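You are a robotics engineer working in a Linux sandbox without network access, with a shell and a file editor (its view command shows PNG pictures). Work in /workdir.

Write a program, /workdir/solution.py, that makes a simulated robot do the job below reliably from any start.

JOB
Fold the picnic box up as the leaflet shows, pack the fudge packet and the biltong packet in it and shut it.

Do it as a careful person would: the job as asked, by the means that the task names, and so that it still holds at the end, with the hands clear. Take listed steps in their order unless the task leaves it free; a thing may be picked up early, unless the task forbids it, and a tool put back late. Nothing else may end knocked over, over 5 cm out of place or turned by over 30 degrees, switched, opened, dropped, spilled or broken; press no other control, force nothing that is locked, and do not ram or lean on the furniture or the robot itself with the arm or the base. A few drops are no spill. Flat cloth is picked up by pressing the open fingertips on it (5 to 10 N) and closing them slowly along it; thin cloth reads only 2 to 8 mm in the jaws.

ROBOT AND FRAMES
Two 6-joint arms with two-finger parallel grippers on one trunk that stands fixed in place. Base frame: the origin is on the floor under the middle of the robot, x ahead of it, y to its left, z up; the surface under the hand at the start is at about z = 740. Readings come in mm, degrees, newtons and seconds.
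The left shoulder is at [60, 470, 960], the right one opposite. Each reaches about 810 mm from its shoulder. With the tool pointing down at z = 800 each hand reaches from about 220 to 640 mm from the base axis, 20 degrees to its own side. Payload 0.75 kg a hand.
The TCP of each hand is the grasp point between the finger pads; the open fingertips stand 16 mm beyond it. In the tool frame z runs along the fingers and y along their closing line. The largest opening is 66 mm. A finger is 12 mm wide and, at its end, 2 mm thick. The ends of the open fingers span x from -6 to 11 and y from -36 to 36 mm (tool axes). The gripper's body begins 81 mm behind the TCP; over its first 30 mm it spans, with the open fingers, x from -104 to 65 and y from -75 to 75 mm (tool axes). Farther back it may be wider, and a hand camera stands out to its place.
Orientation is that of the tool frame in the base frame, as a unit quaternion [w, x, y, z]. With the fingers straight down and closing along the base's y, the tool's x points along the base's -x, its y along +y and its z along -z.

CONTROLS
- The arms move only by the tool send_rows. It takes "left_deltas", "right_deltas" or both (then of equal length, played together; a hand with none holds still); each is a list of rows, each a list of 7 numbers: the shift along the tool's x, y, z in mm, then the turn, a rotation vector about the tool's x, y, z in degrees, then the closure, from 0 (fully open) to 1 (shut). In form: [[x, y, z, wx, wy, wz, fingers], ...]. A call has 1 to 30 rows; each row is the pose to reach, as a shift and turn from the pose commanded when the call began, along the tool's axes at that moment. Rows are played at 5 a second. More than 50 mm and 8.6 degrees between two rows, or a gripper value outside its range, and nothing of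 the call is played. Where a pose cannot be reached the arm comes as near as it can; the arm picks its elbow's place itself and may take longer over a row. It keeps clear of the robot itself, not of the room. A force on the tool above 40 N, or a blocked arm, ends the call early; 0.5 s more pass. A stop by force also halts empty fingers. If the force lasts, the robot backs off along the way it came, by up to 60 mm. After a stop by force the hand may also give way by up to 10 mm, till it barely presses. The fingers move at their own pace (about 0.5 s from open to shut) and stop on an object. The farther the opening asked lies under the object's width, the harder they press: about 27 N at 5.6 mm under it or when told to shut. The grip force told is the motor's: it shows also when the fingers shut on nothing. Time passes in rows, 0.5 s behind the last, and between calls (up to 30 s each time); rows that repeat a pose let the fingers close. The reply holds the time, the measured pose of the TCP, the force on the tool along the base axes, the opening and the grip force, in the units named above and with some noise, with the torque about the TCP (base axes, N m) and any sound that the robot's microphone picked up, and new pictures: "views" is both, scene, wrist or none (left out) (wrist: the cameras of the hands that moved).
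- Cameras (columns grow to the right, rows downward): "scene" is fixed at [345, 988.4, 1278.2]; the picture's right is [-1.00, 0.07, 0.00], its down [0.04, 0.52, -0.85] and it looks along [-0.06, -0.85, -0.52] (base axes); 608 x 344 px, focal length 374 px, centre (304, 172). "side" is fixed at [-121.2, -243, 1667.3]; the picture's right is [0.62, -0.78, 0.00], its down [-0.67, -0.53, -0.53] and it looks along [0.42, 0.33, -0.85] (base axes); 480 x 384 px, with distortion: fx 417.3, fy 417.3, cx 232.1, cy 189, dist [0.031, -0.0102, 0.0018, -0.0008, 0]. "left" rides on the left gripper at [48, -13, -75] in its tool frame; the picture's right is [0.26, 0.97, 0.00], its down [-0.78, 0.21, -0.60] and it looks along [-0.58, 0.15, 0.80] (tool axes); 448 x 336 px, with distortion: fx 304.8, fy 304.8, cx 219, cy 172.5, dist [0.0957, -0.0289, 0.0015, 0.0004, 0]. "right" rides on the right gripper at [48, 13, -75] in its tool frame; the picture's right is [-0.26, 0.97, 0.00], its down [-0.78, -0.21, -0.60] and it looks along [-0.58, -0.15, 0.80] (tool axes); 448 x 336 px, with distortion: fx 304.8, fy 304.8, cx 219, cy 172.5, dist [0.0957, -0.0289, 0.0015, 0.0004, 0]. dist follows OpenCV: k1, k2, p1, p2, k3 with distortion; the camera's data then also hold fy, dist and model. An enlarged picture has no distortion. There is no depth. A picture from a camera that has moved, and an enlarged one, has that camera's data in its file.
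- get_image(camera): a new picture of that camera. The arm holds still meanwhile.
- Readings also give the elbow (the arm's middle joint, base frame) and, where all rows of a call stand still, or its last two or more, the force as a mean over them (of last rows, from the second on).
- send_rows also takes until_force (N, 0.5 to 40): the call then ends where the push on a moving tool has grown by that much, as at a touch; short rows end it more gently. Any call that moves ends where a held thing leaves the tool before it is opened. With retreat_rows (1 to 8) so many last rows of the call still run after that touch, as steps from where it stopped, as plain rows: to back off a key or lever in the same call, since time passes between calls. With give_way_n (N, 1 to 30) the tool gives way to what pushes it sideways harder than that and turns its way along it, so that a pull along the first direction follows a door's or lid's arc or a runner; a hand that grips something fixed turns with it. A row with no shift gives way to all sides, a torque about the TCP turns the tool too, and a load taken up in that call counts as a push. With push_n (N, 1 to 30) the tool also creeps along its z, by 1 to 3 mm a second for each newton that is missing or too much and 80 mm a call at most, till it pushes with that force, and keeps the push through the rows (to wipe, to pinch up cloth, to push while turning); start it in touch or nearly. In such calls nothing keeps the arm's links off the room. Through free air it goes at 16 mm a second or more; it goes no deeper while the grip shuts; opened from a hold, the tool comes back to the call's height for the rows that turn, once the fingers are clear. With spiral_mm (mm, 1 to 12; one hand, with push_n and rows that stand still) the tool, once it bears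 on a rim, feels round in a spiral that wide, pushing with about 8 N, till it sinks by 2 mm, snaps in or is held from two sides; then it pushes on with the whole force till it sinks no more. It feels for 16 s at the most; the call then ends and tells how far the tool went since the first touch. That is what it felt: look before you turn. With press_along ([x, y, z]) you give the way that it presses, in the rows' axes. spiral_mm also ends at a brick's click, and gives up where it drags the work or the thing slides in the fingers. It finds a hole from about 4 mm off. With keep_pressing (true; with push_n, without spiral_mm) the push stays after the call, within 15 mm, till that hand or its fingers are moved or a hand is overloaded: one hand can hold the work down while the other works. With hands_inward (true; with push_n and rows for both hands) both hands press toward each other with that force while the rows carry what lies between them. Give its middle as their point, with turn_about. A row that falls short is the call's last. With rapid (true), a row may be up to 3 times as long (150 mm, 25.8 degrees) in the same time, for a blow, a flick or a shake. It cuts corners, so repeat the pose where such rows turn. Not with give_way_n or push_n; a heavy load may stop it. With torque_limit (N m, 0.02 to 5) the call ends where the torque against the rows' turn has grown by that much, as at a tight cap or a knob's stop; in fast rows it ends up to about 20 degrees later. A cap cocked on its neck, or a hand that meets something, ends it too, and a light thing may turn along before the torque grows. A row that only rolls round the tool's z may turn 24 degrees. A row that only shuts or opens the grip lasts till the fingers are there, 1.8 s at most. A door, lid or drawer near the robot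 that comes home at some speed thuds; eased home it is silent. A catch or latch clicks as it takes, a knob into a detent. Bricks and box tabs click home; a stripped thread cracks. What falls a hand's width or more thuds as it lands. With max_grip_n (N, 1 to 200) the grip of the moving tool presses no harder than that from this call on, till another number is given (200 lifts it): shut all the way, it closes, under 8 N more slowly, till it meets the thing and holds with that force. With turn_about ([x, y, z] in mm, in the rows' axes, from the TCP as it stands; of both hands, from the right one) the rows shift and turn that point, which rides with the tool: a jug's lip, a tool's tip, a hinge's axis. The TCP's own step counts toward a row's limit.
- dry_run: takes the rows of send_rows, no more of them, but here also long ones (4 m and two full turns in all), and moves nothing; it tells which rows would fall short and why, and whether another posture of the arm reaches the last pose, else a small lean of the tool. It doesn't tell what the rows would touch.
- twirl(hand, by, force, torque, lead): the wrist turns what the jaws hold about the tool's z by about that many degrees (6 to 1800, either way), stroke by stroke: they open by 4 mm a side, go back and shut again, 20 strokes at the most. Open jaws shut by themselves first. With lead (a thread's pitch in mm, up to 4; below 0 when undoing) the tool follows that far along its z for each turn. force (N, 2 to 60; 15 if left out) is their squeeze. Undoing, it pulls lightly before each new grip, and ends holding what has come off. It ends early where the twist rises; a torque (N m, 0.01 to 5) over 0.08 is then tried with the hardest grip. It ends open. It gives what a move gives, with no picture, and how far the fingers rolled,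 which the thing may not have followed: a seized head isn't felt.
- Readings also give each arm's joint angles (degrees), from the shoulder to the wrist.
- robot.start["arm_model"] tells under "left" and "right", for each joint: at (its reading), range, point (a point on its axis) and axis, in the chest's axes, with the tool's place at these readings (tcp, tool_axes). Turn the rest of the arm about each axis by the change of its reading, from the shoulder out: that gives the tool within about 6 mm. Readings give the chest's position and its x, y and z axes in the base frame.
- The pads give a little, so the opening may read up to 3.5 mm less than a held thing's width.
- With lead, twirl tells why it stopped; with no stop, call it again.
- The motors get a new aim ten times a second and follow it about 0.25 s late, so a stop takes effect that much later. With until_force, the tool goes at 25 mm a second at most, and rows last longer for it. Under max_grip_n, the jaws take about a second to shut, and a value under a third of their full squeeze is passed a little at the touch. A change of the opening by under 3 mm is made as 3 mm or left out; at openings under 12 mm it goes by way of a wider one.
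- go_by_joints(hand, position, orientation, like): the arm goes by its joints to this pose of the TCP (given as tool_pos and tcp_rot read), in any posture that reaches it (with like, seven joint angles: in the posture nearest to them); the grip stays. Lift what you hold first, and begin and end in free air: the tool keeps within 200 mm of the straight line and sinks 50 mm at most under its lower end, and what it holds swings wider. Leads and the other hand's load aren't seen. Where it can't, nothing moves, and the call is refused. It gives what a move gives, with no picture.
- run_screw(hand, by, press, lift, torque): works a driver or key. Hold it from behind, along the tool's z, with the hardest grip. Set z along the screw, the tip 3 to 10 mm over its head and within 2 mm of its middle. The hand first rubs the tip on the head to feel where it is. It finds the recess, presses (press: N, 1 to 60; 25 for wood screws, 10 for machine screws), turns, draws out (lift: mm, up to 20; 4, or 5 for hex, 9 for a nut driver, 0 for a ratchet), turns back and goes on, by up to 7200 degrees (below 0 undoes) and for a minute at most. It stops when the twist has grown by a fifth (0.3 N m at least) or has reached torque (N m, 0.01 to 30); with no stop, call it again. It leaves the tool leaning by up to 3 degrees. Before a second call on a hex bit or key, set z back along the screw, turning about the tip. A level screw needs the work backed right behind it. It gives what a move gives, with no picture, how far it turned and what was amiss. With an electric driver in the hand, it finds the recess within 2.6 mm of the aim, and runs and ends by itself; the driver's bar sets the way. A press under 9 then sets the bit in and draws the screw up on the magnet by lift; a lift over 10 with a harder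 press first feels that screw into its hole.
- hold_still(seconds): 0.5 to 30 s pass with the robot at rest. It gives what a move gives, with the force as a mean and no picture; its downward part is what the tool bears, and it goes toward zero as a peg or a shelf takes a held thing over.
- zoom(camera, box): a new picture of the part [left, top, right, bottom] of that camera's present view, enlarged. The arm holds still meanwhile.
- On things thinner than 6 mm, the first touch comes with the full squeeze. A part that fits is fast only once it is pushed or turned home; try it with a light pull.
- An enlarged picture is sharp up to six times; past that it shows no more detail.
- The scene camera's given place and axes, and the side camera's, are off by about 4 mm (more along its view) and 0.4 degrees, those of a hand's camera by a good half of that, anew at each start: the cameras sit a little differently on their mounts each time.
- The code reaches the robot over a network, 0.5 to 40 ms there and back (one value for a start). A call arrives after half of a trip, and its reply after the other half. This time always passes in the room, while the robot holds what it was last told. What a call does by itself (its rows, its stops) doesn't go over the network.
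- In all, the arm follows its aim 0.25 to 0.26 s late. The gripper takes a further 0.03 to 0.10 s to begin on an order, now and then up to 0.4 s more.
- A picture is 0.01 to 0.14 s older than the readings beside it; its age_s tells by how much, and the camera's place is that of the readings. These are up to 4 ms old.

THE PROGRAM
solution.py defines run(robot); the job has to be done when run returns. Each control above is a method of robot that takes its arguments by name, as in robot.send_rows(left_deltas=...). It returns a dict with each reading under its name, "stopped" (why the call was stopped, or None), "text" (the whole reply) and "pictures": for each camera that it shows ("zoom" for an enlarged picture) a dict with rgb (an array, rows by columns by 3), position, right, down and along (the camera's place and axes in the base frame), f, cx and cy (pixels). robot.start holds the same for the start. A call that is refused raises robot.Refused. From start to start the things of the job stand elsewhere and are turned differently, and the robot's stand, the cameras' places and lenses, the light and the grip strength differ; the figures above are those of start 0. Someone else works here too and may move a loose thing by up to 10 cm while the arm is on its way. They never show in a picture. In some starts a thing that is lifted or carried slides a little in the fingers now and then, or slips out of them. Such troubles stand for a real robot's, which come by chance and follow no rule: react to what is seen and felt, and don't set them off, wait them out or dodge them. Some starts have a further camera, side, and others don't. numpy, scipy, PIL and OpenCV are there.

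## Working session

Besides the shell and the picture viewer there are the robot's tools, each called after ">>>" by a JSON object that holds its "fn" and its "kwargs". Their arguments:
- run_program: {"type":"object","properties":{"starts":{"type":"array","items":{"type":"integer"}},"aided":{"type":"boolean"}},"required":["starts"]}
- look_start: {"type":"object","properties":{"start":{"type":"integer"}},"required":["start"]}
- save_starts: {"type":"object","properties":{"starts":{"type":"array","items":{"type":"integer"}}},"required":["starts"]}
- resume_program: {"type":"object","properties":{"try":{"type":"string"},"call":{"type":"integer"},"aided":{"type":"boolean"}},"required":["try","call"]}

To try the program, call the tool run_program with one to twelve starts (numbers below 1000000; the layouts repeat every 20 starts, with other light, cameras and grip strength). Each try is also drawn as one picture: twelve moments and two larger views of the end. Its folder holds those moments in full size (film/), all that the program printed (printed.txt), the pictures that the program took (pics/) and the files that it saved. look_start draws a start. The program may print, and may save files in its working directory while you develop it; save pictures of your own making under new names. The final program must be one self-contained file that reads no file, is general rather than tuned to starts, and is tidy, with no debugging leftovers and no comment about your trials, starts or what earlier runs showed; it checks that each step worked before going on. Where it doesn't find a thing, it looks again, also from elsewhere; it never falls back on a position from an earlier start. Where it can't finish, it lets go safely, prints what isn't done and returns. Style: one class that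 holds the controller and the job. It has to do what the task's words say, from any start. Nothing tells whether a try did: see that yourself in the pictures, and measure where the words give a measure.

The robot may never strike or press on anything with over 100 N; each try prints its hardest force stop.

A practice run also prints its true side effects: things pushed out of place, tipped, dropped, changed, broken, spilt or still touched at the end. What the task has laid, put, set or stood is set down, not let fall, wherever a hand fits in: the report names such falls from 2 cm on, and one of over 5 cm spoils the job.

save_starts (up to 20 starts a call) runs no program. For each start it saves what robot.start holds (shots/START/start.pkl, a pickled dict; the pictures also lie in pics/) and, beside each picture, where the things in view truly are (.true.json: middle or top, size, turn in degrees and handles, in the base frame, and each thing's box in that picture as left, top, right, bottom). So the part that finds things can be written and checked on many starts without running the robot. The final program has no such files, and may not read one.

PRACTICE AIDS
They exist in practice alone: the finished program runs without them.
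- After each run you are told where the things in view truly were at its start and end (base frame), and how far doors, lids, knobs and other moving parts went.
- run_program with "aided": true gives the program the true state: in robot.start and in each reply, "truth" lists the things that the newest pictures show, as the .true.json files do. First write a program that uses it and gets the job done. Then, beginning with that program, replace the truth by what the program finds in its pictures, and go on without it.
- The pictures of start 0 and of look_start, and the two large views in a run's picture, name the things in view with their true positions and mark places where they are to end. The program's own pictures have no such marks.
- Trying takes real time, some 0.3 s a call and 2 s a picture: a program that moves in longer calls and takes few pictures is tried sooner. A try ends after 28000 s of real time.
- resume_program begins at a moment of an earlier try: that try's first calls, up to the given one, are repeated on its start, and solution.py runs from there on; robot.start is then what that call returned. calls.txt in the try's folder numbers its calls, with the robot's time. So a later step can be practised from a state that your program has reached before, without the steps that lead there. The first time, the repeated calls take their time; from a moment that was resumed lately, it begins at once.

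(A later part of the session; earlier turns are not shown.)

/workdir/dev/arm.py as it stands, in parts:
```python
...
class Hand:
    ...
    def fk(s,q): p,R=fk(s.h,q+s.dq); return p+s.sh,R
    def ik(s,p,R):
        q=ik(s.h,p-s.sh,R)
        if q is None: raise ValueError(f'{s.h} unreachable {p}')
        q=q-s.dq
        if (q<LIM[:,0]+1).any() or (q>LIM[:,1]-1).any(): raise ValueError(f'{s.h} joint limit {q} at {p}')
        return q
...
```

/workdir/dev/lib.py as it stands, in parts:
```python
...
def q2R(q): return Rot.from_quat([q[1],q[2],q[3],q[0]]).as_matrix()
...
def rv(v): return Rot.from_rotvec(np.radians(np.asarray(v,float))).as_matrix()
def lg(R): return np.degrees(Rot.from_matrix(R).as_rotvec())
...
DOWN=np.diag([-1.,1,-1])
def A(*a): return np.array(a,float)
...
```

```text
truly, parts that move: picnic box left front ear turns from 90 (shut) to 0 (open) degrees: -0 at the start, -0 to -0 on the way, -0 at the end; picnic box inner wall turns from 90 (shut) to 0 (open) degrees: -0 at the start, -0 to -0 on the way, -0 at the end; picnic box wall top turns from 90 (shut) to 0 (open) degrees: -0 at the start, -0 to -0 on the way, -0 at the end; picnic box right side turns from 90 (shut) to 0 (open) degrees: -0 at the start, -0 to -0 on the way, -0 at the end; picnic box right back ear turns from 90 (shut) to 0 (open) degrees: 0 at the start, 0 to 0 on the way, 0 at the end; picnic box front wall turns from 90 (shut) to 0 (open) degrees: -0 at the start, -0 to -0 on the way, -0 at the end; picnic box back wall turns from 90 (shut) to 0 (open) degrees: -0 at the start, -0 to -0 on the way, -0 at the end; picnic box right front ear turns from 90 (shut) to 0 (open) degrees: -0 at the start, -0 to -0 on the way, -0 at the end

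start 3: the program ran to its end; ended at 33 s after 31 calls; force stops 0; side effects: none; picture: runs/050_start3/film.png
truly, at the start (base frame, mm): picnic box middle [364.0, 154.0, 741.0], turned 9.0 degrees; fudge packet middle [314.0, -134.0, 751.0], turned -92.0 degrees; picnic box inside top [364.0, 156.0, 743.0], turned 9.0 degrees; biltong packet middle [428.0, -137.0, 751.0], turned -129.0 degrees; picnic box right back ear middle [458.0, 288.0, 741.0], turned to 0.0 degrees (shut 90.0, open 0.0); picnic box back wall middle [346.0, 271.0, 741.0], turned to -0.0 degrees (shut 90.0, open 0.0); picnic box leaflet middle [624.0, 361.0, 873.0], turned -90.0 degrees; picnic box right lid wing middle [430.0, 402.0, 741.0], turned to 0.0 degrees (shut 90.0, open 0.0); picnic box right side middle [476.0, 172.0, 741.0], turned to 0.0 degrees (shut 90.0, open 0.0); picnic box lid middle [329.0, 383.0, 741.0], turned to 0.0 degrees (shut 90.0, open 0.0); picnic box inner wall middle [391.0, -21.0, 741.0], turned to -0.0 degrees (shut 90.0, open 0.0); picnic box wall top middle [387.0, 8.0, 741.0], turned to -0.0 degrees (shut 90.0, open 0.0); picnic box left front ear middle [270.0, 21.0, 741.0], turned to -0.0 degrees (shut 90.0, open 0.0); picnic box front wall middle [382.0, 37.0, 741.0], turned to -0.0 degrees (shut 90.0, open 0.0); picnic box left back ear middle [234.0, 253.0, 741.0], turned to 0.0 degrees (shut 90.0, open 0.0); picnic box left lid wing middle [227.0, 371.0, 741.0], turned to 0.0 degrees (shut 90.0, open 0.0)
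truly, at the end (base frame, mm): picnic box middle [364.0, 154.0, 741.0], turned 9.0 degrees; fudge packet middle [314.0, -134.0, 751.0], turned -92.0 degrees; picnic box inside top [364.0, 156.0, 743.0], turned 9.0 degrees; biltong packet middle [428.0, -137.0, 751.0], turned -129.0 degrees; picnic box back wall middle [346.0, 271.0, 741.0], turned to -0.0 degrees (shut 90.0, open 0.0); picnic box left side middle [252.0, 137.0, 741.0], turned to 0.0 degrees (shut 90.0, open 0.0); picnic box left back ear middle [234.0, 253.0, 741.0], turned to 0.0 degrees (shut 90.0, open 0.0); picnic box right side middle [476.0, 172.0, 741.0], turned to 0.0 degrees (shut 90.0, open 0.0); picnic box right back ear middle [458.0, 288.0, 741.0], turned to 0.0 degrees (shut 90.0, open 0.0); picnic box front wall middle [382.0, 37.0, 741.0], turned to -0.0 degrees (shut 90.0, open 0.0); picnic box lid middle [329.0, 383.0, 741.0], turned to 0.0 degrees (shut 90.0, open 0.0); picnic box left front ear middle [270.0, 21.0, 741.0], turned to -0.0 degrees (shut 90.0, open 0.0); picnic box left lid wing middle [227.0, 371.0, 741.0], turned to 0.0 degrees (shut 90.0, open 0.0); picnic box wall top middle [387.0, 8.0, 741.0], turned to -0.0 degrees (shut 90.0, open 0.0); picnic box right front ear middle [494.0, 55.0, 741.0], turned to -0.0 degrees (shut 90.0, open 0.0); picnic box right lid wing middle [430.0, 402.0, 741.0], turned to 0.0 degrees (shut 90.0, open 0.0)
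truly, parts that move: picnic box right back ear turns from 90 (shut) to 0 (open) degrees: 0 at the start, 0 to 0 on the way, 0 at the end; picnic box back wall turns from 90 (shut) to 0 (open) degrees: -0 at the start, -0 to -0 on the way, -0 at the end; picnic box right lid wing turns from 90 (shut) to 0 (open) degrees: 0 at the start, 0 to 0 on the way, 0 at the end; picnic box right side turns from 90 (shut) to 0 (open) degrees: 0 at the start, 0 to 0 on the way, 0 at the end; picnic box lid turns from 90 (shut) to 0 (open) degrees: 0 at the start, 0 to 0 on the way, 0 at the end; picnic box inner wall turns from 90 (shut) to 0 (open) degrees: -0 at the start, -0 to -0 on the way, -0 at the end; picnic box wall top turns from 90 (shut) to 0 (open) degrees: -0 at the start, -0 to -0 on the way, -0 at the end; picnic box left front ear turns from 90 (shut) to 0 (open) degrees: -0 at the start, -0 to -0 on the way, -0 at the end

start 5: the program ran to its end; ended at 33 s after 31 calls; force stops 0; side effects: none; picture: runs/050_start5/film.png
truly, at the start (base frame, mm): picnic box middle [385.0, 211.0, 741.0], turned -1.0 degrees; fudge packet middle [255.0, -66.0, 751.0], turned -107.0 degrees; picnic box inside top [385.0, 213.0, 743.0], turned -1.0 degrees; biltong packet middle [418.0, -70.0, 751.0], turned 179.0 degrees; picnic box back wall middle [388.0, 329.0, 741.0], turned to -0.0 degrees (shut 90.0, open 0.0); picnic box lid middle [391.0, 442.0, 741.0], turned to 0.0 degrees (shut 90.0, open 0.0); picnic box inner wall middle [381.0, 34.0, 741.0], turned to -0.0 degrees (shut 90.0, open 0.0); picnic box wall top middle [382.0, 63.0, 741.0], turned to -0.0 degrees (shut 90.0, open 0.0); picnic box left back ear middle [275.0, 331.0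, 741.0], turned to 0.0 degrees (shut 90.0, open 0.0); picnic box left lid wing middle [289.0, 448.0, 741.0], turned to 0.0 degrees (shut 90.0, open 0.0); picnic box right back ear middle [501.0, 326.0, 741.0], turned to 0.0 degrees (shut 90.0, open 0.0); picnic box leaflet middle [624.0, 411.0, 873.0], turned -90.0 degrees; picnic box right lid wing middle [494.0, 443.0, 741.0], turned to 0.0 degrees (shut 90.0, open 0.0); picnic box front wall middle [382.0, 93.0, 741.0], turned to -0.0 degrees (shut 90.0, open 0.0); picnic box left front ear middle [269.0, 96.0, 741.0], turned to -0.0 degrees (shut 90.0, open 0.0); picnic box lid flap middle [394.0, 551.0, 741.0], turned to 0.0 degrees (shut 90.0, open 0.0)
truly, at the end (base frame, mm): picnic box middle [385.0, 211.0, 741.0], turned -1.0 degrees; fudge packet middle [255.0, -66.0, 751.0], turned -107.0 degrees; picnic box inside top [385.0, 213.0, 743.0], turned -1.0 degrees; biltong packet middle [418.0, -70.0, 751.0], turned 179.0 degrees; picnic box left side middle [272.0, 214.0, 741.0], turned to 0.0 degrees (shut 90.0, open 0.0); picnic box left front ear middle [269.0, 96.0, 741.0], turned to -0.0 degrees (shut 90.0, open 0.0); picnic box front wall middle [382.0, 93.0, 741.0], turned to -0.0 degrees (shut 90.0, open 0.0); picnic box left back ear middle [275.0, 331.0, 741.0], turned to 0.0 degrees (shut 90.0, open 0.0); picnic box back wall middle [388.0, 329.0, 741.0], turned to -0.0 degrees (shut 90.0, open 0.0); picnic box wall top middle [382.0, 63.0, 741.0], turned to -0.0 degrees (shut 90.0, open 0.0); picnic box right side middle [499.0, 208.0, 741.0], turned to 0.0 degrees (shut 90.0, open 0.0); picnic box inner wall middle [381.0, 34.0, 741.0], turned to -0.0 degrees (shut 90.0, open 0.0); picnic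 box right front ear middle [495.0, 91.0, 741.0], turned to -0.0 degrees (shut 90.0, open 0.0); picnic box right back ear middle [501.0, 326.0, 741.0], turned to 0.0 degrees (shut 90.0, open 0.0); picnic box lid middle [391.0, 442.0, 741.0], turned to 0.0 degrees (shut 90.0, open 0.0); picnic box left lid wing middle [289.0, 448.0, 741.0], turned to 0.0 degrees (shut 90.0, open 0.0)
truly, parts that move: picnic box back wall turns from 90 (shut) to 0 (open) degrees: -0 at the start, -0 to -0 on the way, -0 at the end; picnic box lid turns from 90 (shut) to 0 (open) degrees: 0 at the start, 0 to 0 on the way, 0 at the end; picnic box inner wall turns from 90 (shut) to 0 (open) degrees: -0 at the start, -0 to -0 on the way, -0 at the end; picnic box wall top turns from 90 (shut) to 0 (open) degrees: -0 at the start, -0 to -0 on the way, -0 at the end; picnic box left back ear turns from 90 (shut) to 0 (open) degrees: 0 at the start, 0 to 0 on the way, 0 at the end; picnic box left lid wing turns from 90 (shut) to 0 (open) degrees: 0 at the start, 0 to 0 on the way, 0 at the end; picnic box right back ear turns from 90 (shut) to 0 (open) degrees: 0 at the start, 0 to 0 on the way, 0 at the end; picnic box right lid wing turns from 90 (shut) to 0 (open) degrees: 0 at the start, 0 to 0 on the way, 0 at the end

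start 7: the program ran to its end; ended at 34 s after 31 calls; force stops 0; side effects: none; picture: runs/050_start7/film.png
truly, at the start (base frame, mm): picnic box middle [311.0, 183.0, 741.0], turned 21.0 degrees; fudge packet middle [271.0, -107.0, 751.0], turned 130.0 degrees; picnic box inside top [311.0, 185.0, 743.0], turned 21.0 degrees; biltong packet middle [422.0, -116.0, 751.0], turned -23.0 degrees; picnic box leaflet middle [624.0, 361.0, 873.0], turned -90.0 degrees; picnic box right back ear middle [375.0, 333.0, 741.0], turned to 0.0 degrees (shut 90.0, open 0.0); picnic box inner wall middle [374.0, 17.0, 741.0], turned to -0.0 degrees (shut 90.0, open 0.0); picnic box wall top middle [364.0, 44.0, 741.0], turned to -0.0 degrees (shut 90.0, open 0.0); picnic box right side middle [417.0, 223.0, 741.0], turned to -0.0 degrees (shut 90.0, open 0.0); picnic box left front ear middle [247.0, 33.0, 741.0], turned to -0.0 degrees (shut 90.0, open 0.0); picnic box front wall middle [353.0, 72.0, 741.0], turned to -0.0 degrees (shut 90.0, open 0.0); picnic box right lid wing middle [324.0, 439.0, 741.0], turned to 0.0 degrees (shut 90.0, open 0.0); picnic box back wall middle [269.0, 294.0, 741.0], turned to -0.0 degrees (shut 90.0, open 0.0); picnic box right front ear middle [459.0, 113.0, 741.0], turned to -0.0 degrees (shut 90.0, open 0.0); soap mould leaflet middle [626.0, -76.0, 873.0], turned 90.0 degrees; picnic box lid middle [230.0, 399.0, 741.0], turned to -0.0 degrees (shut 90.0, open 0.0)
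truly, at the end (base frame, mm): picnic box middle [311.0, 183.0, 741.0], turned 21.0 degrees; fudge packet middle [271.0, -107.0, 751.0], turned 130.0 degrees; picnic box inside top [311.0, 185.0, 743.0], turned 21.0 degrees; biltong packet middle [422.0, -116.0, 751.0], turned -23.0 degrees; picnic box right side middle [417.0, 223.0, 741.0], turned to -0.0 degrees (shut 90.0, open 0.0); picnic box back wall middle [269.0, 294.0, 741.0], turned to -0.0 degrees (shut 90.0, open 0.0); picnic box front wall middle [353.0, 72.0, 741.0], turned to -0.0 degrees (shut 90.0, open 0.0); picnic box left side middle [205.0, 143.0, 741.0], turned to 0.0 degrees (shut 90.0, open 0.0); picnic box right back ear middle [375.0, 333.0, 741.0], turned to 0.0 degrees (shut 90.0, open 0.0); picnic box right front ear middle [459.0, 113.0, 741.0], turned to -0.0 degrees (shut 90.0, open 0.0); picnic box wall top middle [364.0, 44.0, 741.0], turned to -0.0 degrees (shut 90.0, open 0.0); picnic box left back ear middle [164.0, 253.0, 741.0], turned to 0.0 degrees (shut 90.0, open 0.0); picnic box left front ear middle [247.0, 33.0, 741.0], turned to -0.0 degrees (shut 90.0, open 0.0); picnic box inner wall middle [374.0, 17.0, 741.0], turned to -0.0 degrees (shut 90.0, open 0.0); picnic box lid middle [230.0, 399.0, 741.0], turned to -0.0 degrees (shut 90.0, open 0.0); picnic box right lid wing middle [324.0, 439.0, 741.0], turned to 0.0 degrees (shut 90.0, open 0.0)
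truly, parts that move: picnic box right back ear turns from 90 (shut) to 0 (open) degrees: 0 at the start, 0 to 0 on the way, 0 at the end; picnic box inner wall turns from 90 (shut) to 0 (open) degrees: -0 at the start, -0 to -0 on the way, -0 at the end; picnic box wall top turns from 90 (shut) to 0 (open) degrees: -0 at the start, -0 to -0 on the way, -0 at the end; picnic box right side turns from 90 (shut) to 0 (open) degrees: -0 at the start, -0 to -0 on the way, -0 at the end; picnic box left front ear turns from 90 (shut) to 0 (open) degrees: -0 at the start, -0 to -0 on the way, -0 at the end; picnic box front wall turns from 90 (shut) to 0 (open) degrees: -0 at the start, -0 to -0 on the way, -0 at the end; picnic box right lid wing turns from 90 (shut) to 0 (open) degrees: 0 at the start, 0 to 0 on the way, 0 at the end; picnic box back wall turns from 90 (shut) to 0 (open) degrees: -0 at the start, -0 to -0 on the way, -0 at the end

start 8: the program ran to its end; ended at 34 s after 31 calls; force stops 0; side effects: none; picture: runs/050_start8/film.png
truly, at the start (base frame, mm): picnic box middle [259.0, 76.0, 741.0], turned 12.0 degrees; fudge packet middle [234.0, -258.0, 751.0], turned -68.0 degrees; picnic box inside top [259.0, 78.0, 743.0], turned 12.0 degrees; biltong packet middle [379.0, -287.0, 751.0], turned -66.0 degrees; picnic box right side middle [370.0, 100.0, 741.0], turned to -0.0 degrees (shut 90.0, open 0.0); picnic box right front ear middle [395.0, -14.0, 741.0], turned to -0.0 degrees (shut 90.0, open 0.0); picnic box right back ear middle [344.0, 215.0, 741.0], turned to 0.0 degrees (shut 90.0, open 0.0); picnic box front wall middle [285.0, -39.0, 741.0], turned to -0.0 degrees (shut 90.0, open 0.0); picnic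 box back wall middle [234.0, 192.0, 741.0], turned to -0.0 degrees (shut 90.0, open 0.0); picnic box wall top middle [291.0, -68.0, 741.0], turned to -0.0 degrees (shut 90.0, open 0.0); picnic box inner wall middle [297.0, -97.0, 741.0], turned to -0.0 degrees (shut 90.0, open 0.0); picnic box left side middle [149.0, 52.0, 741.0], turned to 0.0 degrees (shut 90.0, open 0.0); picnic box left front ear middle [174.0, -63.0, 741.0], turned to -0.0 degrees (shut 90.0, open 0.0); picnic box leaflet middle [574.0, 261.0, 873.0], turned -90.0 degrees; picnic box left back ear middle [124.0, 167.0, 741.0], turned to 0.0 degrees (shut 90.0, open 0.0); picnic box right lid wing middle [309.0, 328.0, 741.0], turned to 0.0 degrees (shut 90.0, open 0.0)
truly, at the end (base frame, mm): picnic box middle [259.0, 76.0, 741.0], turned 12.0 degrees; fudge packet middle [234.0, -258.0, 751.0], turned -68.0 degrees; picnic box inside top [259.0, 78.0, 743.0], turned 12.0 degrees; biltong packet middle [379.0, -287.0, 751.0], turned -66.0 degrees; picnic box right back ear middle [344.0, 215.0, 741.0], turned to 0.0 degrees (shut 90.0, open 0.0); picnic box back wall middle [234.0, 192.0, 741.0], turned to -0.0 degrees (shut 90.0, open 0.0); picnic box right side middle [370.0, 100.0, 741.0], turned to -0.0 degrees (shut 90.0, open 0.0); picnic box right lid wing middle [309.0, 328.0, 741.0], turned to 0.0 degrees (shut 90.0, open 0.0); picnic box lid middle [210.0, 302.0, 741.0], turned to 0.0 degrees (shut 90.0, open 0.0); picnic box leaflet middle [574.0, 261.0, 873.0], turned -90.0 degrees; picnic box left back ear middle [124.0, 167.0, 741.0], turned to 0.0 degrees (shut 90.0, open 0.0); picnic box right front ear middle [395.0, -14.0, 741.0], turned to -0.0 degrees (shut 90.0, open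 0.0); picnic box left side middle [149.0, 52.0, 741.0], turned to 0.0 degrees (shut 90.0, open 0.0); picnic box left lid wing middle [109.0, 284.0, 741.0], turned to 0.0 degrees (shut 90.0, open 0.0); picnic box front wall middle [285.0, -39.0, 741.0], turned to -0.0 degrees (shut 90.0, open 0.0); picnic box lid flap middle [187.0, 408.0, 741.0], turned to 0.0 degrees (shut 90.0, open 0.0)
truly, parts that move: picnic box right side turns from 90 (shut) to 0 (open) degrees: -0 at the start, -0 to -0 on the way, -0 at the end; picnic box right front ear turns from 90 (shut) to 0 (open) degrees: -0 at the start, -0 to -0 on the way, -0 at the end; picnic box right back ear turns from 90 (shut) to 0 (open) degrees: 0 at the start, 0 to 0 on the way, 0 at the end; picnic box front wall turns from 90 (shut) to 0 (open) degrees: -0 at the start, -0 to -0 on the way, -0 at the end; picnic box back wall turns from 90 (shut) to 0 (open) degrees: -0 at the start, -0 to -0 on the way, -0 at the end; picnic box wall top turns from 90 (shut) to 0 (open) degrees: -0 at the start, -0 to -0 on the way, -0 at the end; picnic box inner wall turns from 90 (shut) to 0 (open) degrees: -0 at the start, -0 to -0 on the way, -0 at the end; picnic box left side turns from 90 (shut) to 0 (open) degrees: 0 at the start, 0 to 0 on the way, 0 at the end

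start 10: the program ran to its end; ended at 34 s after 31 calls; force stops 0; side effects: none; picture: runs/050_start10/film.png
truly, at the start (base frame, mm): picnic box middle [367.0, 135.0, 741.0], turned -14.0 degrees; fudge packet middle [364.0, -205.0, 751.0], turned -103.0 degrees; picnic box inside top [368.0, 137.0, 743.0], turned -14.0 degrees; biltong packet middle [491.0, -265.0, 751.0], turned -20.0 degrees; picnic box inner wall middle [324.0, -37.0, 741.0], turned to -0.0 degrees (shut 90.0, open 0.0); picnic box left side middle [257.0, 163.0, 741.0], turned to -0.0 degrees (shut 90.0, open 0.0); picnic box front wall middle [339.0, 20.0, 741.0], turned to -0.0 degrees (shut 90.0, open 0.0); picnic box wall top middle [331.0, -9.0, 741.0], turned to -0.0 degrees (shut 90.0, open 0.0); picnic box left front ear middle [229.0, 48.0, 741.0], turned to -0.0 degrees (shut 90.0, open 0.0); picnic box right side middle [477.0, 108.0, 741.0], turned to 0.0 degrees (shut 90.0, open 0.0); picnic box back wall middle [396.0, 250.0, 741.0], turned to -0.0 degrees (shut 90.0, open 0.0); picnic box right front ear middle [449.0, -6.0, 741.0], turned to -0.0 degrees (shut 90.0, open 0.0); picnic box left back ear middle [286.0, 277.0, 741.0], turned to 0.0 degrees (shut 90.0, open 0.0); picnic box right back ear middle [505.0, 222.0, 741.0], turned to 0.0 degrees (shut 90.0, open 0.0); picnic box lid middle [423.0, 360.0, 741.0], turned to 0.0 degrees (shut 90.0, open 0.0); picnic box left lid wing middle [324.0, 388.0, 741.0], turned to 0.0 degrees (shut 90.0, open 0.0)
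truly, at the end (base frame, mm): picnic box middle [367.0, 135.0, 741.0], turned -14.0 degrees; fudge packet middle [364.0, -205.0, 751.0], turned -103.0 degrees; picnic box inside top [368.0, 137.0, 743.0], turned -14.0 degrees; biltong packet middle [491.0, -265.0, 751.0], turned -20.0 degrees; picnic box left side middle [257.0, 163.0, 741.0], turned to -0.0 degrees (shut 90.0, open 0.0); picnic box back wall middle [396.0, 250.0, 741.0], turned to -0.0 degrees (shut 90.0, open 0.0); picnic box left back ear middle [286.0, 277.0, 741.0], turned to 0.0 degrees (shut 90.0, open 0.0); picnic box right side middle [477.0, 108.0, 741.0], turned to 0.0 degrees (shut 90.0, open 0.0); picnic box right back ear middle [505.0, 222.0, 741.0], turned to 0.0 degrees (shut 90.0, open 0.0); picnic box front wall middle [339.0, 20.0, 741.0], turned to -0.0 degrees (shut 90.0, open 0.0); picnic box left front ear middle [229.0, 48.0, 741.0], turned to -0.0 degrees (shut 90.0, open 0.0); picnic box lid middle [423.0, 360.0, 741.0], turned to 0.0 degrees (shut 90.0, open 0.0); picnic box left lid wing middle [324.0, 388.0, 741.0], turned to 0.0 degrees (shut 90.0, open 0.0); picnic box wall top middle [331.0, -9.0, 741.0], turned to -0.0 degrees (shut 90.0, open 0.0); picnic box inner wall middle [324.0, -37.0, 741.0], turned to -0.0 degrees (shut 90.0, open 0.0); picnic box right front ear middle [449.0, -6.0, 741.0], turned to -0.0 degrees (shut 90.0, open 0.0)
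truly, parts that move: picnic box inner wall turns from 90 (shut) to 0 (open) degrees: -0 at the start, -0 to -0 on the way, -0 at the end; picnic box left side turns from 90 (shut) to 0 (open) degrees: -0 at the start, -0 to -0 on the way, -0 at the end; picnic box front wall turns from 90 (shut) to 0 (open) degrees: -0 at the start, -0 to -0 on the way, -0 at the end; picnic box wall top turns from 90 (shut) to 0 (open) degrees: -0 at the start, -0 to -0 on the way, -0 at the end; picnic box left front ear turns from 90 (shut) to 0 (open) degrees: -0 at the start, -0 to -0 on the way, -0 at the end; picnic box right side turns from 90 (shut) to 0 (open) degrees: 0 at the start, 0 to 0 on the way, 0 at the end; picnic box back wall turns from 90 (shut) to 0 (open) degrees: -0 at the start, -0 to -0 on the way, -0 at the end; picnic box right front ear turns from 90 (shut) to 0 (open) degrees: -0 at the start, -0 to -0 on the way, -0 at the end

start 11: the program ran to its end; ended at 33 s after 31 calls; force stops 0; side effects: none; picture: runs/050_start11/film.png
truly, at the start (base frame, mm): picnic box middle [354.0, 186.0, 741.0], turned 4.0 degrees; fudge packet middle [262.0, -77.0, 751.0], turned -112.0 degrees; picnic box inside top [354.0, 188.0, 743.0], turned 4.0 degrees; biltong packet middle [377.0, -180.0, 751.0], turned 68.0 degrees; picnic box back wall middle [344.0, 304.0, 741.0], turned to -0.0 degrees (shut 90.0, open 0.0); picnic box right back ear middle [457.0, 312.0, 741.0], turned to 0.0 degrees (shut 90.0, open 0.0); picnic box right side middle [466.0, 195.0, 741.0], turned to 0.0 degrees (shut 90.0, open 0.0); picnic box leaflet middle [624.0, 361.0, 873.0], turned -90.0 degrees; picnic box lid middle [336.0, 417.0, 741.0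], turned to 0.0 degrees (shut 90.0, open 0.0); picnic box left back ear middle [232.0, 295.0, 741.0], turned to 0.0 degrees (shut 90.0, open 0.0); picnic box right lid wing middle [438.0, 428.0, 741.0], turned to 0.0 degrees (shut 90.0, open 0.0); picnic box left side middle [241.0, 178.0, 741.0], turned to 0.0 degrees (shut 90.0, open 0.0); picnic box front wall middle [363.0, 68.0, 741.0], turned to -0.0 degrees (shut 90.0, open 0.0); picnic box right front ear middle [475.0, 78.0, 741.0], turned to -0.0 degrees (shut 90.0, open 0.0); picnic box wall top middle [365.0, 39.0, 741.0], turned to -0.0 degrees (shut 90.0, open 0.0); picnic box left lid wing middle [233.0, 412.0, 741.0], turned to 0.0 degrees (shut 90.0, open 0.0)
truly, at the end (base frame, mm): picnic box middle [354.0, 186.0, 741.0], turned 4.0 degrees; fudge packet middle [262.0, -77.0, 751.0], turned -112.0 degrees; picnic box inside top [354.0, 188.0, 743.0], turned 4.0 degrees; biltong packet middle [377.0, -180.0, 751.0], turned 68.0 degrees; picnic box left side middle [241.0, 178.0, 741.0], turned to 0.0 degrees (shut 90.0, open 0.0); picnic box back wall middle [344.0, 304.0, 741.0], turned to -0.0 degrees (shut 90.0, open 0.0); picnic box left back ear middle [232.0, 295.0, 741.0], turned to 0.0 degrees (shut 90.0, open 0.0); picnic box right side middle [466.0, 195.0, 741.0], turned to 0.0 degrees (shut 90.0, open 0.0); picnic box front wall middle [363.0, 68.0, 741.0], turned to -0.0 degrees (shut 90.0, open 0.0); picnic box left front ear middle [250.0, 60.0, 741.0], turned to -0.0 degrees (shut 90.0, open 0.0); picnic box wall top middle [365.0, 39.0, 741.0], turned to -0.0 degrees (shut 90.0, open 0.0); picnic box right back ear middle [457.0, 312.0, 741.0], turned to 0.0 degrees (shut 90.0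, open 0.0); picnic box right front ear middle [475.0, 78.0, 741.0], turned to -0.0 degrees (shut 90.0, open 0.0); picnic box inner wall middle [367.0, 9.0, 741.0], turned to -0.0 degrees (shut 90.0, open 0.0); picnic box lid middle [336.0, 417.0, 741.0], turned to 0.0 degrees (shut 90.0, open 0.0); picnic box left lid wing middle [233.0, 412.0, 741.0], turned to 0.0 degrees (shut 90.0, open 0.0)
truly, parts that move: picnic box back wall turns from 90 (shut) to 0 (open) degrees: -0 at the start, -0 to -0 on the way, -0 at the end; picnic box right back ear turns from 90 (shut) to 0 (open) degrees: 0 at the start, 0 to 0 on the way, 0 at the end; picnic box right side turns from 90 (shut) to 0 (open) degrees: 0 at the start, 0 to 0 on the way, 0 at the end; picnic box lid turns from 90 (shut) to 0 (open) degrees: 0 at the start, 0 to 0 on the way, 0 at the end; picnic box left back ear turns from 90 (shut) to 0 (open) degrees: 0 at the start, 0 to 0 on the way, 0 at the end; picnic box right lid wing turns from 90 (shut) to 0 (open) degrees: 0 at the start, 0 to 0 on the way, 0 at the end; picnic box left side turns from 90 (shut) to 0 (open) degrees: 0 at the start, 0 to 0 on the way, 0 at the end; picnic box front wall turns from 90 (shut) to 0 (open) degrees: -0 at the start, -0 to -0 on the way, -0 at the end

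start 15: the program ran to its end; ended at 34 s after 31 calls; force stops 0; side effects: none; picture: runs/050_start15/film.png
truly, at the start (base frame, mm): picnic box middle [336.0, 21.0, 741.0], turned 0.0 degrees; fudge packet middle [317.0, -226.0, 751.0], turned -157.0 degrees; picnic box inside top [336.0, 23.0, 743.0], turned 0.0 degrees; biltong packet middle [338.0, -355.0, 751.0], turned -135.0 degrees; picnic box back wall middle [337.0, 139.0, 741.0], turned to -0.0 degrees (shut 90.0, open 0.0); picnic box right side middle [449.0, 20.0, 741.0], turned to 0.0 degrees (shut 90.0, open 0.0); picnic box left side middle [223.0, 22.0, 741.0], turned to 0.0 degrees (shut 90.0, open 0.0); picnic box right back ear middle [450.0, 138.0, 741.0], turned to 0.0 degrees (shut 90.0, open 0.0); picnic box inner wall middle [335.0, -157.0, 741.0], turned to -0.0 degrees (shut 90.0, open 0.0); picnic box front wall middle [335.0, -97.0, 741.0], turned to -0.0 degrees (shut 90.0, open 0.0); picnic box left back ear middle [224.0, 139.0, 741.0], turned to 0.0 degrees (shut 90.0, open 0.0); soap mould leaflet middle [626.0, -226.0, 873.0], turned 90.0 degrees; picnic box wall top middle [335.0, -127.0, 741.0], turned to -0.0 degrees (shut 90.0, open 0.0); picnic box right front ear middle [448.0, -97.0, 741.0], turned to -0.0 degrees (shut 90.0, open 0.0); picnic box left front ear middle [222.0, -96.0, 741.0], turned to -0.0 degrees (shut 90.0, open 0.0); picnic box lid middle [337.0, 252.0, 741.0], turned to 0.0 degrees (shut 90.0, open 0.0)
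truly, at the end (base frame, mm): picnic box middle [336.0, 21.0, 741.0], turned 0.0 degrees; fudge packet middle [317.0, -226.0, 751.0], turned -157.0 degrees; picnic box inside top [336.0, 23.0, 743.0], turned 0.0 degrees; biltong packet middle [338.0, -355.0, 751.0], turned -135.0 degrees; picnic box lid middle [337.0, 252.0, 741.0], turned to 0.0 degrees (shut 90.0, open 0.0); picnic box back wall middle [337.0, 139.0, 741.0], turned to -0.0 degrees (shut 90.0, open 0.0); picnic box left lid wing middle [235.0, 256.0, 741.0], turned to 0.0 degrees (shut 90.0, open 0.0); picnic box left back ear middle [224.0, 139.0, 741.0], turned to 0.0 degrees (shut 90.0, open 0.0); picnic box right lid wing middle [440.0, 255.0, 741.0], turned to 0.0 degrees (shut 90.0, open 0.0); picnic box right back ear middle [450.0, 138.0, 741.0], turned to 0.0 degrees (shut 90.0, open 0.0); picnic box lid flap middle [338.0, 361.0, 741.0], turned to 0.0 degrees (shut 90.0, open 0.0); picnic box left side middle [223.0, 22.0, 741.0], turned to 0.0 degrees (shut 90.0, open 0.0); picnic box right side middle [449.0, 20.0, 741.0], turned to 0.0 degrees (shut 90.0, open 0.0); picnic box inner wall middle [335.0, -157.0, 741.0], turned to -0.0 degrees (shut 90.0, open 0.0); picnic box leaflet middle [624.0, 211.0, 873.0], turned -90.0 degrees; picnic box wall top middle [335.0, -127.0, 741.0], turned to -0.0 degrees (shut 90.0, open 0.0)
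truly, parts that move: picnic box back wall turns from 90 (shut) to 0 (open) degrees: -0 at the start, -0 to -0 on the way, -0 at the end; picnic box right side turns from 90 (shut) to 0 (open) degrees: 0 at the start, 0 to 0 on the way, 0 at the end; picnic box left side turns from 90 (shut) to 0 (open) degrees: 0 at the start, 0 to 0 on the way, 0 at the end; picnic box right back ear turns from 90 (shut) to 0 (open) degrees: 0 at the start, 0 to 0 on the way, 0 at the end; picnic box inner wall turns from 90 (shut) to 0 (open) degrees: -0 at the start, -0 to -0 on the way, -0 at the end; picnic box front wall turns from 90 (shut) to 0 (open) degrees: -0 at the start, -0 to -0 on the way, -0 at the end; picnic box left back ear turns from 90 (shut) to 0 (open) degrees: 0 at the start, 0 to 0 on the way, 0 at the end; picnic box wall top turns from 90 (shut) to 0 (open) degrees: -0 at the start, -0 to -0 on the way, -0 at the end

start 16: the program ran to its end; ended at 34 s after 31 calls; force stops 0; side effects: none; picture: runs/050_start16/film.png
truly, at the start (base frame, mm): picnic box middle [378.0, 150.0, 741.0], turned 30.0 degrees; fudge packet middle [401.0, -290.0, 751.0], turned 172.0 degrees; picnic box inside top [377.0, 152.0, 743.0], turned 30.0 degrees; biltong packet middle [443.0, -144.0, 751.0], turned -18.0 degrees; picnic box left side middle [279.0, 94.0, 741.0], turned to 0.0 degrees (shut 90.0, open 0.0); picnic box back wall middle [319.0, 253.0, 741.0], turned to -0.0 degrees (shut 90.0, open 0.0); picnic box front wall middle [436.0, 48.0, 741.0], turned to -0.0 degrees (shut 90.0, open 0.0); picnic box left back ear middle [221.0, 196.0, 741.0], turned to 0.0 degrees (shut 90.0, open 0.0); picnic box left front ear middle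 [338.0, -8.0, 741.0], turned to -0.0 degrees (shut 90.0, open 0.0); picnic box wall top middle [451.0, 22.0, 741.0], turned to -0.0 degrees (shut 90.0, open 0.0); picnic box right side middle [476.0, 206.0, 741.0], turned to -0.0 degrees (shut 90.0, open 0.0); picnic box inner wall middle [466.0, -4.0, 741.0], turned to -0.0 degrees (shut 90.0, open 0.0); picnic box right back ear middle [417.0, 308.0, 741.0], turned to 0.0 degrees (shut 90.0, open 0.0); picnic box right front ear middle [534.0, 104.0, 741.0], turned to -0.0 degrees (shut 90.0, open 0.0); picnic box lid middle [263.0, 351.0, 741.0], turned to -0.0 degrees (shut 90.0, open 0.0); picnic box left lid wing middle [172.0, 303.0, 741.0], turned to 0.0 degrees (shut 90.0, open 0.0)
truly, at the end (base frame, mm): picnic box middle [378.0, 150.0, 741.0], turned 30.0 degrees; fudge packet middle [401.0, -290.0, 751.0], turned 172.0 degrees; picnic box inside top [377.0, 152.0, 743.0], turned 30.0 degrees; biltong packet middle [443.0, -144.0, 751.0], turned -18.0 degrees; picnic box back wall middle [319.0, 253.0, 741.0], turned to -0.0 degrees (shut 90.0, open 0.0); picnic box left back ear middle [221.0, 196.0, 741.0], turned to 0.0 degrees (shut 90.0, open 0.0); picnic box left side middle [279.0, 94.0, 741.0], turned to 0.0 degrees (shut 90.0, open 0.0); picnic box right back ear middle [417.0, 308.0, 741.0], turned to 0.0 degrees (shut 90.0, open 0.0); picnic box right side middle [476.0, 206.0, 741.0], turned to -0.0 degrees (shut 90.0, open 0.0); picnic box lid middle [263.0, 351.0, 741.0], turned to -0.0 degrees (shut 90.0, open 0.0); picnic box left lid wing middle [172.0, 303.0, 741.0], turned to 0.0 degrees (shut 90.0, open 0.0); picnic box front wall middle [436.0, 48.0, 741.0], turned to -0.0 degrees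 (shut 90.0, open 0.0); picnic box right lid wing middle [350.0, 405.0, 741.0], turned to 0.0 degrees (shut 90.0, open 0.0); picnic box left front ear middle [338.0, -8.0, 741.0], turned to -0.0 degrees (shut 90.0, open 0.0); picnic box wall top middle [451.0, 22.0, 741.0], turned to -0.0 degrees (shut 90.0, open 0.0); picnic box right front ear middle [534.0, 104.0, 741.0], turned to -0.0 degrees (shut 90.0, open 0.0)
truly, parts that move: picnic box left side turns from 90 (shut) to 0 (open) degrees: 0 at the start, 0 to 0 on the way, 0 at the end; picnic box back wall turns from 90 (shut) to 0 (open) degrees: -0 at the start, -0 to -0 on the way, -0 at the end; picnic box front wall turns from 90 (shut) to 0 (open) degrees: -0 at the start, -0 to -0 on the way, -0 at the end; picnic box left back ear turns from 90 (shut) to 0 (open) degrees: 0 at the start, 0 to 0 on the way, 0 at the end; picnic box left front ear turns from 90 (shut) to 0 (open) degrees: -0 at the start, -0 to -0 on the way, -0 at the end; picnic box wall top turns from 90 (shut) to 0 (open) degrees: -0 at the start, -0 to -0 on the way, -0 at the end; picnic box right side turns from 90 (shut) to 0 (open) degrees: -0 at the start, -0 to -0 on the way, -0 at the end; picnic box inner wall turns from 90 (shut) to 0 (open) degrees: -0 at the start, -0 to -0 on the way, -0 at the end

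start 17: the program ran to its end; ended at 34 s after 31 calls; force stops 0; side effects: none; picture: runs/050_start17/film.png
truly, at the start (base frame, mm): picnic box middle [400.0, 122.0, 741.0], turned 0.0 degrees; fudge packet middle [361.0, -174.0, 751.0], turned 73.0 degrees; picnic box inside top [400.0, 123.0, 743.0], turned 0.0 degrees; biltong packet middle [479.0, -295.0, 751.0], turned 145.0 degrees; picnic box left side middle [287.0, 121.0, 741.0], turned to -0.0 degrees (shut 90.0, open 0.0); picnic box front wall middle [400.0, 3.0, 741.0], turned to -0.0 degrees (shut 90.0, open 0.0); picnic box left front ear middle [287.0, 4.0, 741.0], turned to -0.0 degrees (shut 90.0, open 0.0); picnic box wall top middle [400.0, -27.0, 741.0], turned to -0.0 degrees (shut 90.0, open 0.0); picnic box inner wall middle [400.0, -56.0, 741.0], turned to 0.0 degrees (shut 90.0, open 0.0); picnic box back wall middle [399.0, 240.0, 741.0], turned to -0.0 degrees (shut 90.0, open 0.0); picnic box left back ear middle [286.0, 239.0, 741.0], turned to 0.0 degrees (shut 90.0, open 0.0); picnic box right side middle [513.0, 122.0, 741.0], turned to 0.0 degrees (shut 90.0, open 0.0); picnic box right front ear middle [513.0, 4.0, 741.0], turned to -0.0 degrees (shut 90.0, open 0.0); soap mould leaflet middle [726.0, -176.0, 873.0], turned 90.0 degrees; picnic box right back ear middle [512.0, 239.0, 741.0], turned to 0.0 degrees (shut 90.0, open 0.0); picnic box lid middle [399.0, 353.0, 741.0], turned to 0.0 degrees (shut 90.0, open 0.0)
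truly, at the end (base frame, mm): picnic box middle [400.0, 122.0, 741.0], turned 0.0 degrees; fudge packet middle [361.0, -174.0, 751.0], turned 73.0 degrees; picnic box inside top [400.0, 123.0, 743.0], turned 0.0 degrees; biltong packet middle [479.0, -295.0, 751.0], turned 145.0 degrees; picnic box left back ear middle [286.0, 239.0, 741.0], turned to 0.0 degrees (shut 90.0, open 0.0); picnic box back wall middle [399.0, 240.0, 741.0], turned to -0.0 degrees (shut 90.0, open 0.0); picnic box left side middle [287.0, 121.0, 741.0], turned to -0.0 degrees (shut 90.0, open 0.0); picnic box left lid wing middle [296.0, 356.0, 741.0], turned to 0.0 degrees (shut 90.0, open 0.0); picnic box lid middle [399.0, 353.0, 741.0], turned to 0.0 degrees (shut 90.0, open 0.0); picnic box right back ear middle [512.0, 239.0, 741.0], turned to 0.0 degrees (shut 90.0, open 0.0); picnic box right side middle [513.0, 122.0, 741.0], turned to 0.0 degrees (shut 90.0, open 0.0); picnic box left front ear middle [287.0, 4.0, 741.0], turned to -0.0 degrees (shut 90.0, open 0.0); picnic box front wall middle [400.0, 3.0, 741.0], turned to -0.0 degrees (shut 90.0, open 0.0); picnic box right lid wing middle [502.0, 357.0, 741.0], turned to 0.0 degrees (shut 90.0, open 0.0); picnic box wall top middle [400.0, -27.0, 741.0], turned to -0.0 degrees (shut 90.0, open 0.0); picnic box lid flap middle [399.0, 461.0, 741.0], turned to 0.0 degrees (shut 90.0, open 0.0)
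truly, parts that move: picnic box left side turns from 90 (shut) to 0 (open) degrees: -0 at the start, -0 to -0 on the way, -0 at the end; picnic box front wall turns from 90 (shut) to 0 (open) degrees: -0 at the start, -0 to -0 on the way, -0 at the end; picnic box left front ear turns from 90 (shut) to 0 (open) degrees: -0 at the start, -0 to -0 on the way, -0 at the end; picnic box wall top turns from 90 (shut) to 0 (open) degrees: -0 at the start, -0 to -0 on the way, -0 at the end; picnic box inner wall turns from 90 (shut) to 0 (open) degrees: 0 at the start, 0 to 0 on the way, 0 at the end; picnic box back wall turns from 90 (shut) to 0 (open) degrees: -0 at the start, -0 to -0 on the way, -0 at the end; picnic box left back ear turns from 90 (shut) to 0 (open) degrees: 0 at the start, 0 to 0 on the way, 0 at the end; picnic box right side turns from 90 (shut) to 0 (open) degrees: 0 at the start, 0 to 0 on the way, 0 at the end
```

```bash
cd /workdir; for d in runs/050_*; do echo $d $(grep "^1798" $d/out.txt | cut -c7-11 | tr '\n' ' '); done; cat > /tmp/t.py <<'E'
import pickle,glob,numpy as np
for f in ('lib','kin'): exec(open(f'/workdir/dev/{f}.py').read())
np.set_printoptions(precision=2)
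K=[]
for d in sorted(glob.glob('/workdir/runs/050_*')):
    L=pickle.load(open(d+'/log.pkl','rb')); K+=L[0]['keep']
    for h in H:
        F=[f for f in L[0]['ff'] if f[0]==h]; e=np.array([f[3]-f[1] for f in F]); dr=np.array([f[2] for f in F])
        c=[np.linalg.lstsq(np.c_[np.ones(len(F)),dr[:,j]],e[:,j],rcond=None)[0] for j in range(6)]; c=np.array(c)
        print(d[-7:],h[0],'off',c[:,0],'dir',c[:,1],'rms',np.sqrt((e**2).mean(0)))
pickle.dump(K,open('/tmp/keep.pkl','wb')); print(len(K),set(k[-1] for k in K))
E
python3 /tmp/t.py
```

```text
runs/050_start0 5153. 5209.
runs/050_start1 5184. 5232.
runs/050_start10 5123. 5185.
runs/050_start11 5124. 5185.
runs/050_start15 5153. 5210.
runs/050_start16 5153. 5210.
runs/050_start17 5123. 5185.
runs/050_start2 5124. 5183.
runs/050_start3 5185. 5232.
runs/050_start5 5187. 5232.
runs/050_start7 5187. 5234.
runs/050_start8 5152. 5210.
_start0 l off [ 0.03 -0.21  0.04 -0.15 -0.21  0.02] dir [ 0.14  0.27  0.04 -0.18 -0.01  0.08] rms [0.15 0.4  0.16 0.52 0.22 0.25]
_start0 r off [-0.12 -0.23  0.47 -0.07 -0.35 -0.27] dir [ 0.14  0.1  -0.04  0.23  0.12 -0.11] rms [0.23 0.29 0.5  0.35 0.4  0.41]
_start1 l off [ 0.32 -0.11  0.55 -0.82 -0.32  0.59] dir [ 0.1   0.46 -0.13 -0.22  0.07  0.08] rms [0.38 0.55 0.48 0.81 0.34 0.66]
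_start1 r off [-0.18 -0.06  0.18 -0.06 -0.11 -0.1 ] dir [ 0.22  0.2   0.14  0.22  0.23 -0.12] rms [0.25 0.31 0.32 0.29 0.33 0.24]
start10 l off [ 0.35 -0.01  0.34 -0.92 -0.14  0.66] dir [ 0.1   0.28 -0.04 -0.14  0.04 -0.01] rms [0.39 0.34 0.32 0.9  0.2  0.67]
start10 r off [-0.11  0.02  0.06 -0.    0.07 -0.16] dir [ 0.13  0.16  0.06  0.13  0.07 -0.18] rms [0.17 0.19 0.13 0.21 0.18 0.3 ]
start11 l off [ 0.1  -0.06  0.07 -0.49 -0.19  0.32] dir [ 0.12  0.15  0.13 -0.18  0.07  0.07] rms [0.21 0.28 0.27 0.58 0.23 0.43]
start11 r off [-0.2   0.09  0.08  0.17  0.06 -0.24] dir [ 0.25  0.1  -0.04  0.05  0.   -0.05] rms [0.29 0.2  0.14 0.22 0.2  0.29]
start15 l off [ 0.42 -0.47  0.52 -0.76 -0.22  0.63] dir [ 0.25  0.13 -0.03 -0.09  0.08  0.15] rms [0.54 0.53 0.51 0.77 0.34 0.75]
start15 r off [ 0.04  0.03 -0.03 -0.54 -0.08  0.28] dir [ 0.03  0.2  -0.1   0.06 -0.02 -0.11] rms [0.11 0.24 0.14 0.53 0.15 0.35]
start16 l off [ 0.27 -0.14  0.39 -0.83 -0.16  0.45] dir [ 0.09  0.36 -0.11 -0.29  0.03  0.23] rms [0.35 0.45 0.33 0.81 0.29 0.58]
start16 r off [-0.05 -0.07  0.08  0.04 -0.   -0.02] dir [ 0.16  0.33  0.06  0.11  0.17 -0.17] rms [0.2  0.33 0.21 0.2  0.2  0.3 ]
start17 l off [ 0.59  0.03  0.21 -1.14 -0.22  1.02] dir [ 0.32  0.34  0.21 -0.33  0.1   0.19] rms [0.79 0.38 0.46 1.1  0.27 1.11]
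start17 r off [ 0.02  0.24 -0.19 -0.45  0.21  0.2 ] dir [0.13 0.21 0.19 0.06 0.12 0.04] rms [0.2  0.39 0.34 0.48 0.34 0.36]
_start2 l off [-0.02 -0.14  0.36 -0.4  -0.28  0.33] dir [ 0.08  0.34 -0.28 -0.26  0.07  0.27] rms [0.19 0.42 0.31 0.63 0.34 0.56]
_start2 r off [-0.11 -0.16  0.14  0.16  0.05 -0.33] dir [ 0.07  0.19 -0.05  0.15  0.01 -0.08] rms [0.21 0.23 0.29 0.35 0.22 0.39]
_start3 l off [ 0.03 -0.26  0.38 -0.28 -0.36  0.14] dir [-0.03  0.28 -0.1  -0.18  0.1   0.19] rms [0.16 0.5  0.36 0.49 0.43 0.4 ]
_start3 r off [-0.04 -0.16  0.12 -0.09 -0.08 -0.03] dir [ 0.2   0.21  0.09  0.2   0.1  -0.1 ] rms [0.23 0.3  0.27 0.34 0.19 0.24]
_start5 l off [ 0.06 -0.1   0.27 -0.26 -0.35  0.07] dir [ 0.09  0.35 -0.11 -0.13  0.07  0.06] rms [0.17 0.37 0.26 0.47 0.41 0.18]
_start5 r off [-0.09 -0.4   0.22  0.08 -0.14 -0.15] dir [ 0.06  0.46  0.19  0.14  0.01 -0.24] rms [0.17 0.5  0.45 0.27 0.31 0.36]
_start7 l off [ 0.06 -0.26  0.32 -0.09 -0.4   0.16] dir [ 0.12  0.37 -0.19 -0.28  0.09  0.33] rms [0.23 0.6  0.35 0.54 0.44 0.45]
_start7 r off [-0.21 -0.27  0.49  0.02 -0.26 -0.17] dir [ 0.17  0.13 -0.1   0.13  0.01 -0.24] rms [0.23 0.41 0.54 0.33 0.35 0.3 ]
_start8 l off [ 0.41 -0.23  0.15 -0.77 -0.26  0.7 ] dir [ 0.08  0.3   0.15 -0.22  0.03  0.  ] rms [0.47 0.47 0.37 0.77 0.36 0.73]
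_start8 r off [ 0.04  0.12 -0.03 -0.43 -0.    0.14] dir [ 0.05  0.28  0.13  0.11  0.07 -0.06] rms [0.09 0.37 0.23 0.46 0.2  0.18]
254 {"the arm would meet the robot's body", 'joint 6 at its end (1 is at the shoulder)', 'joint 4 at its end (1 is at the shoulder)'}
```

```bash
cd /workdir; cat > /tmp/t.py <<'E'
import pickle,glob,numpy as np
for f in ('lib','kin'): exec(open(f'/workdir/dev/{f}.py').read())
from scipy.optimize import least_squares
np.set_printoptions(precision=2)
FRIC=A(.3,.68,.3,.1,.2,.3); TR=A(0,-.2,.1,0,-.1,0)
D=[]
for d in sorted(glob.glob('/workdir/runs/050_*')):
    L=pickle.load(open(d+'/log.pkl','rb'))
    for h in H:
        D.append((d[-7:],h,A(*L[0][h+'_tool_pos']),q2R(L[0][h+'_tcp_rot']),[f for f in L[0]['ff'] if f[0]==h]))
def res(z,e,G):
    _,h,p0,R0,F=e; out=[]
    for _,q,dr,qm in F:
        p,R=fk(h,q+dr*FRIC+TR); E=rv(z[3:6]); qc=ik(h,p0+z[:3]+E@(p-p0),E@R)
        out.append(qm-(qc-dr*G[:6]-G[6:]))
    return np.concatenate(out)
G=np.r_[FRIC,TR]
for it in range(4):
    Z=[least_squares(lambda z:np.r_[res(z,e,G)/.15,z/A(4,4,4,1,1,1)],np.zeros(6)).x for e in D]
    G=least_squares(lambda G:np.concatenate([res(z,e,G) for z,e in zip(Z,D)]),G).x
print(G)
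for z,e in zip(Z,D): print(e[0],e[1][0],z,lg(DOWN@e[3].T),np.sqrt((res(z,e,G).reshape(-1,6)**2).mean(0)))
E
python3 /tmp/t.py; python3 -c "
import pickle;print(pickle.load(open('/workdir/shots/0/start.pkl','rb'))['text'][:900])"
```

```text
[ 0.24  0.49  0.32  0.13  0.16  0.31  0.   -0.43 -0.1  -0.01 -0.22 -0.07]
_start0 l [ 1.27  0.26  5.02 -0.21 -0.92  0.26] [-0.46 -1.15  0.11] [0.07 0.12 0.1  0.22 0.16 0.14]
_start0 r [ 1.   -0.2   2.8   0.5  -0.56 -0.03] [ 1.03 -0.69 -0.34] [0.11 0.18 0.14 0.23 0.24 0.27]
_start1 l [-0.04  0.28  5.37 -0.86 -0.53  0.16] [-0.92 -0.69  0.23] [0.12 0.25 0.09 0.1  0.13 0.15]
_start1 r [ 0.65 -0.45  2.35  0.39 -0.35 -0.15] [ 1.03 -0.8  -0.34] [0.14 0.19 0.21 0.2  0.31 0.18]
start10 l [ 0.8  -0.55  4.86 -0.93 -0.25  0.13] [-1.03 -0.69  0.23] [0.08 0.14 0.08 0.09 0.11 0.11]
start10 r [ 1.09  0.32  2.38  0.37 -0.34  0.03] [ 0.92 -0.69 -0.23] [0.08 0.1  0.11 0.14 0.11 0.22]
start11 l [ 1.48 -0.73  4.1  -0.55 -0.67  0.14] [-0.57 -0.92  0.23] [0.1  0.27 0.2  0.16 0.1  0.15]
start11 r [ 0.64 -0.28  1.68  0.4  -0.17  0.03] [ 1.03 -0.57 -0.23] [0.18 0.17 0.13 0.14 0.17 0.15]
start15 l [-0.07  0.84  7.07 -0.95 -0.49  0.11] [-1.15 -0.8   0.34] [0.1  0.19 0.16 0.13 0.16 0.15]
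start15 r [ 1.03 -0.47  2.24 -0.17 -0.58 -0.06] [ 0.46 -1.03 -0.23] [0.08 0.16 0.16 0.12 0.16 0.19]
start16 l [ 0.46 -0.54  5.58 -0.87 -0.43  0.11] [-0.92 -0.8   0.34] [0.12 0.19 0.07 0.17 0.2  0.19]
start16 r [ 0.58  0.5   2.73  0.41 -0.3  -0.1 ] [ 0.92 -0.92 -0.46] [0.12 0.13 0.14 0.15 0.13 0.28]
start17 l [ 0.85  0.67  6.92 -1.19 -0.29  0.1 ] [-1.15 -0.69  0.23] [0.25 0.17 0.25 0.18 0.22 0.18]
start17 r [ 1.58  0.33  2.68 -0.06 -0.47 -0.03] [ 0.34 -1.03 -0.23] [0.14 0.2  0.24 0.17 0.18 0.29]
_start2 l [ 0.35 -0.39  5.38 -0.42 -1.01  0.05] [-0.57 -1.15  0.11] [0.14 0.2  0.23 0.18 0.2  0.28]
_start2 r [-0.08 -0.24  3.82  0.48 -0.29  0.24] [ 1.26 -0.8  -0.34] [0.1  0.13 0.23 0.21 0.22 0.13]
_start3 l [ 0.97 -0.36  4.38 -0.4  -0.9   0.13] [-0.46 -1.15  0.11] [0.2  0.29 0.15 0.19 0.18 0.21]
_start3 r [ 0.68  0.39  3.86  0.49 -0.56 -0.05] [ 0.92 -0.8  -0.34] [0.17 0.13 0.15 0.25 0.13 0.17]
_start5 l [ 1.1  -0.16  2.1  -0.3  -0.76  0.27] [-0.34 -1.15  0.11] [0.11 0.17 0.09 0.14 0.21 0.12]
_start5 r [ 0.56  0.26  4.79  0.69 -0.53 -0.15] [ 1.15 -0.8  -0.57] [0.12 0.18 0.23 0.14 0.23 0.27]
_start7 l [ 0.84  0.5   5.59 -0.23 -1.09  0.15] [-0.46 -1.26  0.11] [0.13 0.3  0.22 0.25 0.18 0.3 ]
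_start7 r [ 1.02 -0.42  3.    0.55 -0.51 -0.2 ] [ 1.03 -0.69 -0.23] [0.07 0.2  0.16 0.22 0.2  0.18]
_start8 l [ 1.81 -0.62  6.47 -0.95 -0.54  0.17] [-1.03 -0.92  0.23] [0.14 0.24 0.16 0.19 0.18 0.2 ]
_start8 r [ 1.03  0.4   1.49  0.02 -0.55 -0.01] [ 0.57 -0.92 -0.11] [0.08 0.13 0.22 0.2  0.15 0.11]
time: 0.0
left_tool_pos: [455.2, 333.7, 1013.4]
left_tcp_rot: [-0.01, 0.001, 1.0, 0.004]
left_force: [0.8, 0.3, 0.0]
left_ft_torque: [0.0, -0.05, -0.01]
left_finger_gap: 66.0
left_grasp_force: 0.1
left_joint angles: [19.1, 12.6, 0.0, 82.5, 0.0, 86.2, 18.9]
left_elbow: [176.9, 430.1, 1240.1]
right_tool_pos: [338.1, -99.1, 973.6]
right_tcp_rot: [-0.006, -0.003, 1.0, -0.009]
right_force: [-0.6, 0.6, 1.1]
right_ft_torque: [0.01, 0.02, 0.0]
right_finger_gap: 66.0
right_grasp_force: 0.0
right_joint angles: [53.2, 22.7, 0.0, 75.1, 0.0, 83.4, 52.7]
right_elbow: [161.9, -332.9, 1213.8]
chest position: [0.2, 0.1, 960.0]
chest axes: [[1.0, 0.0, 0.0], [0.0, 1.0, 0.0], [0.0, 0.0, 1.0]]
```

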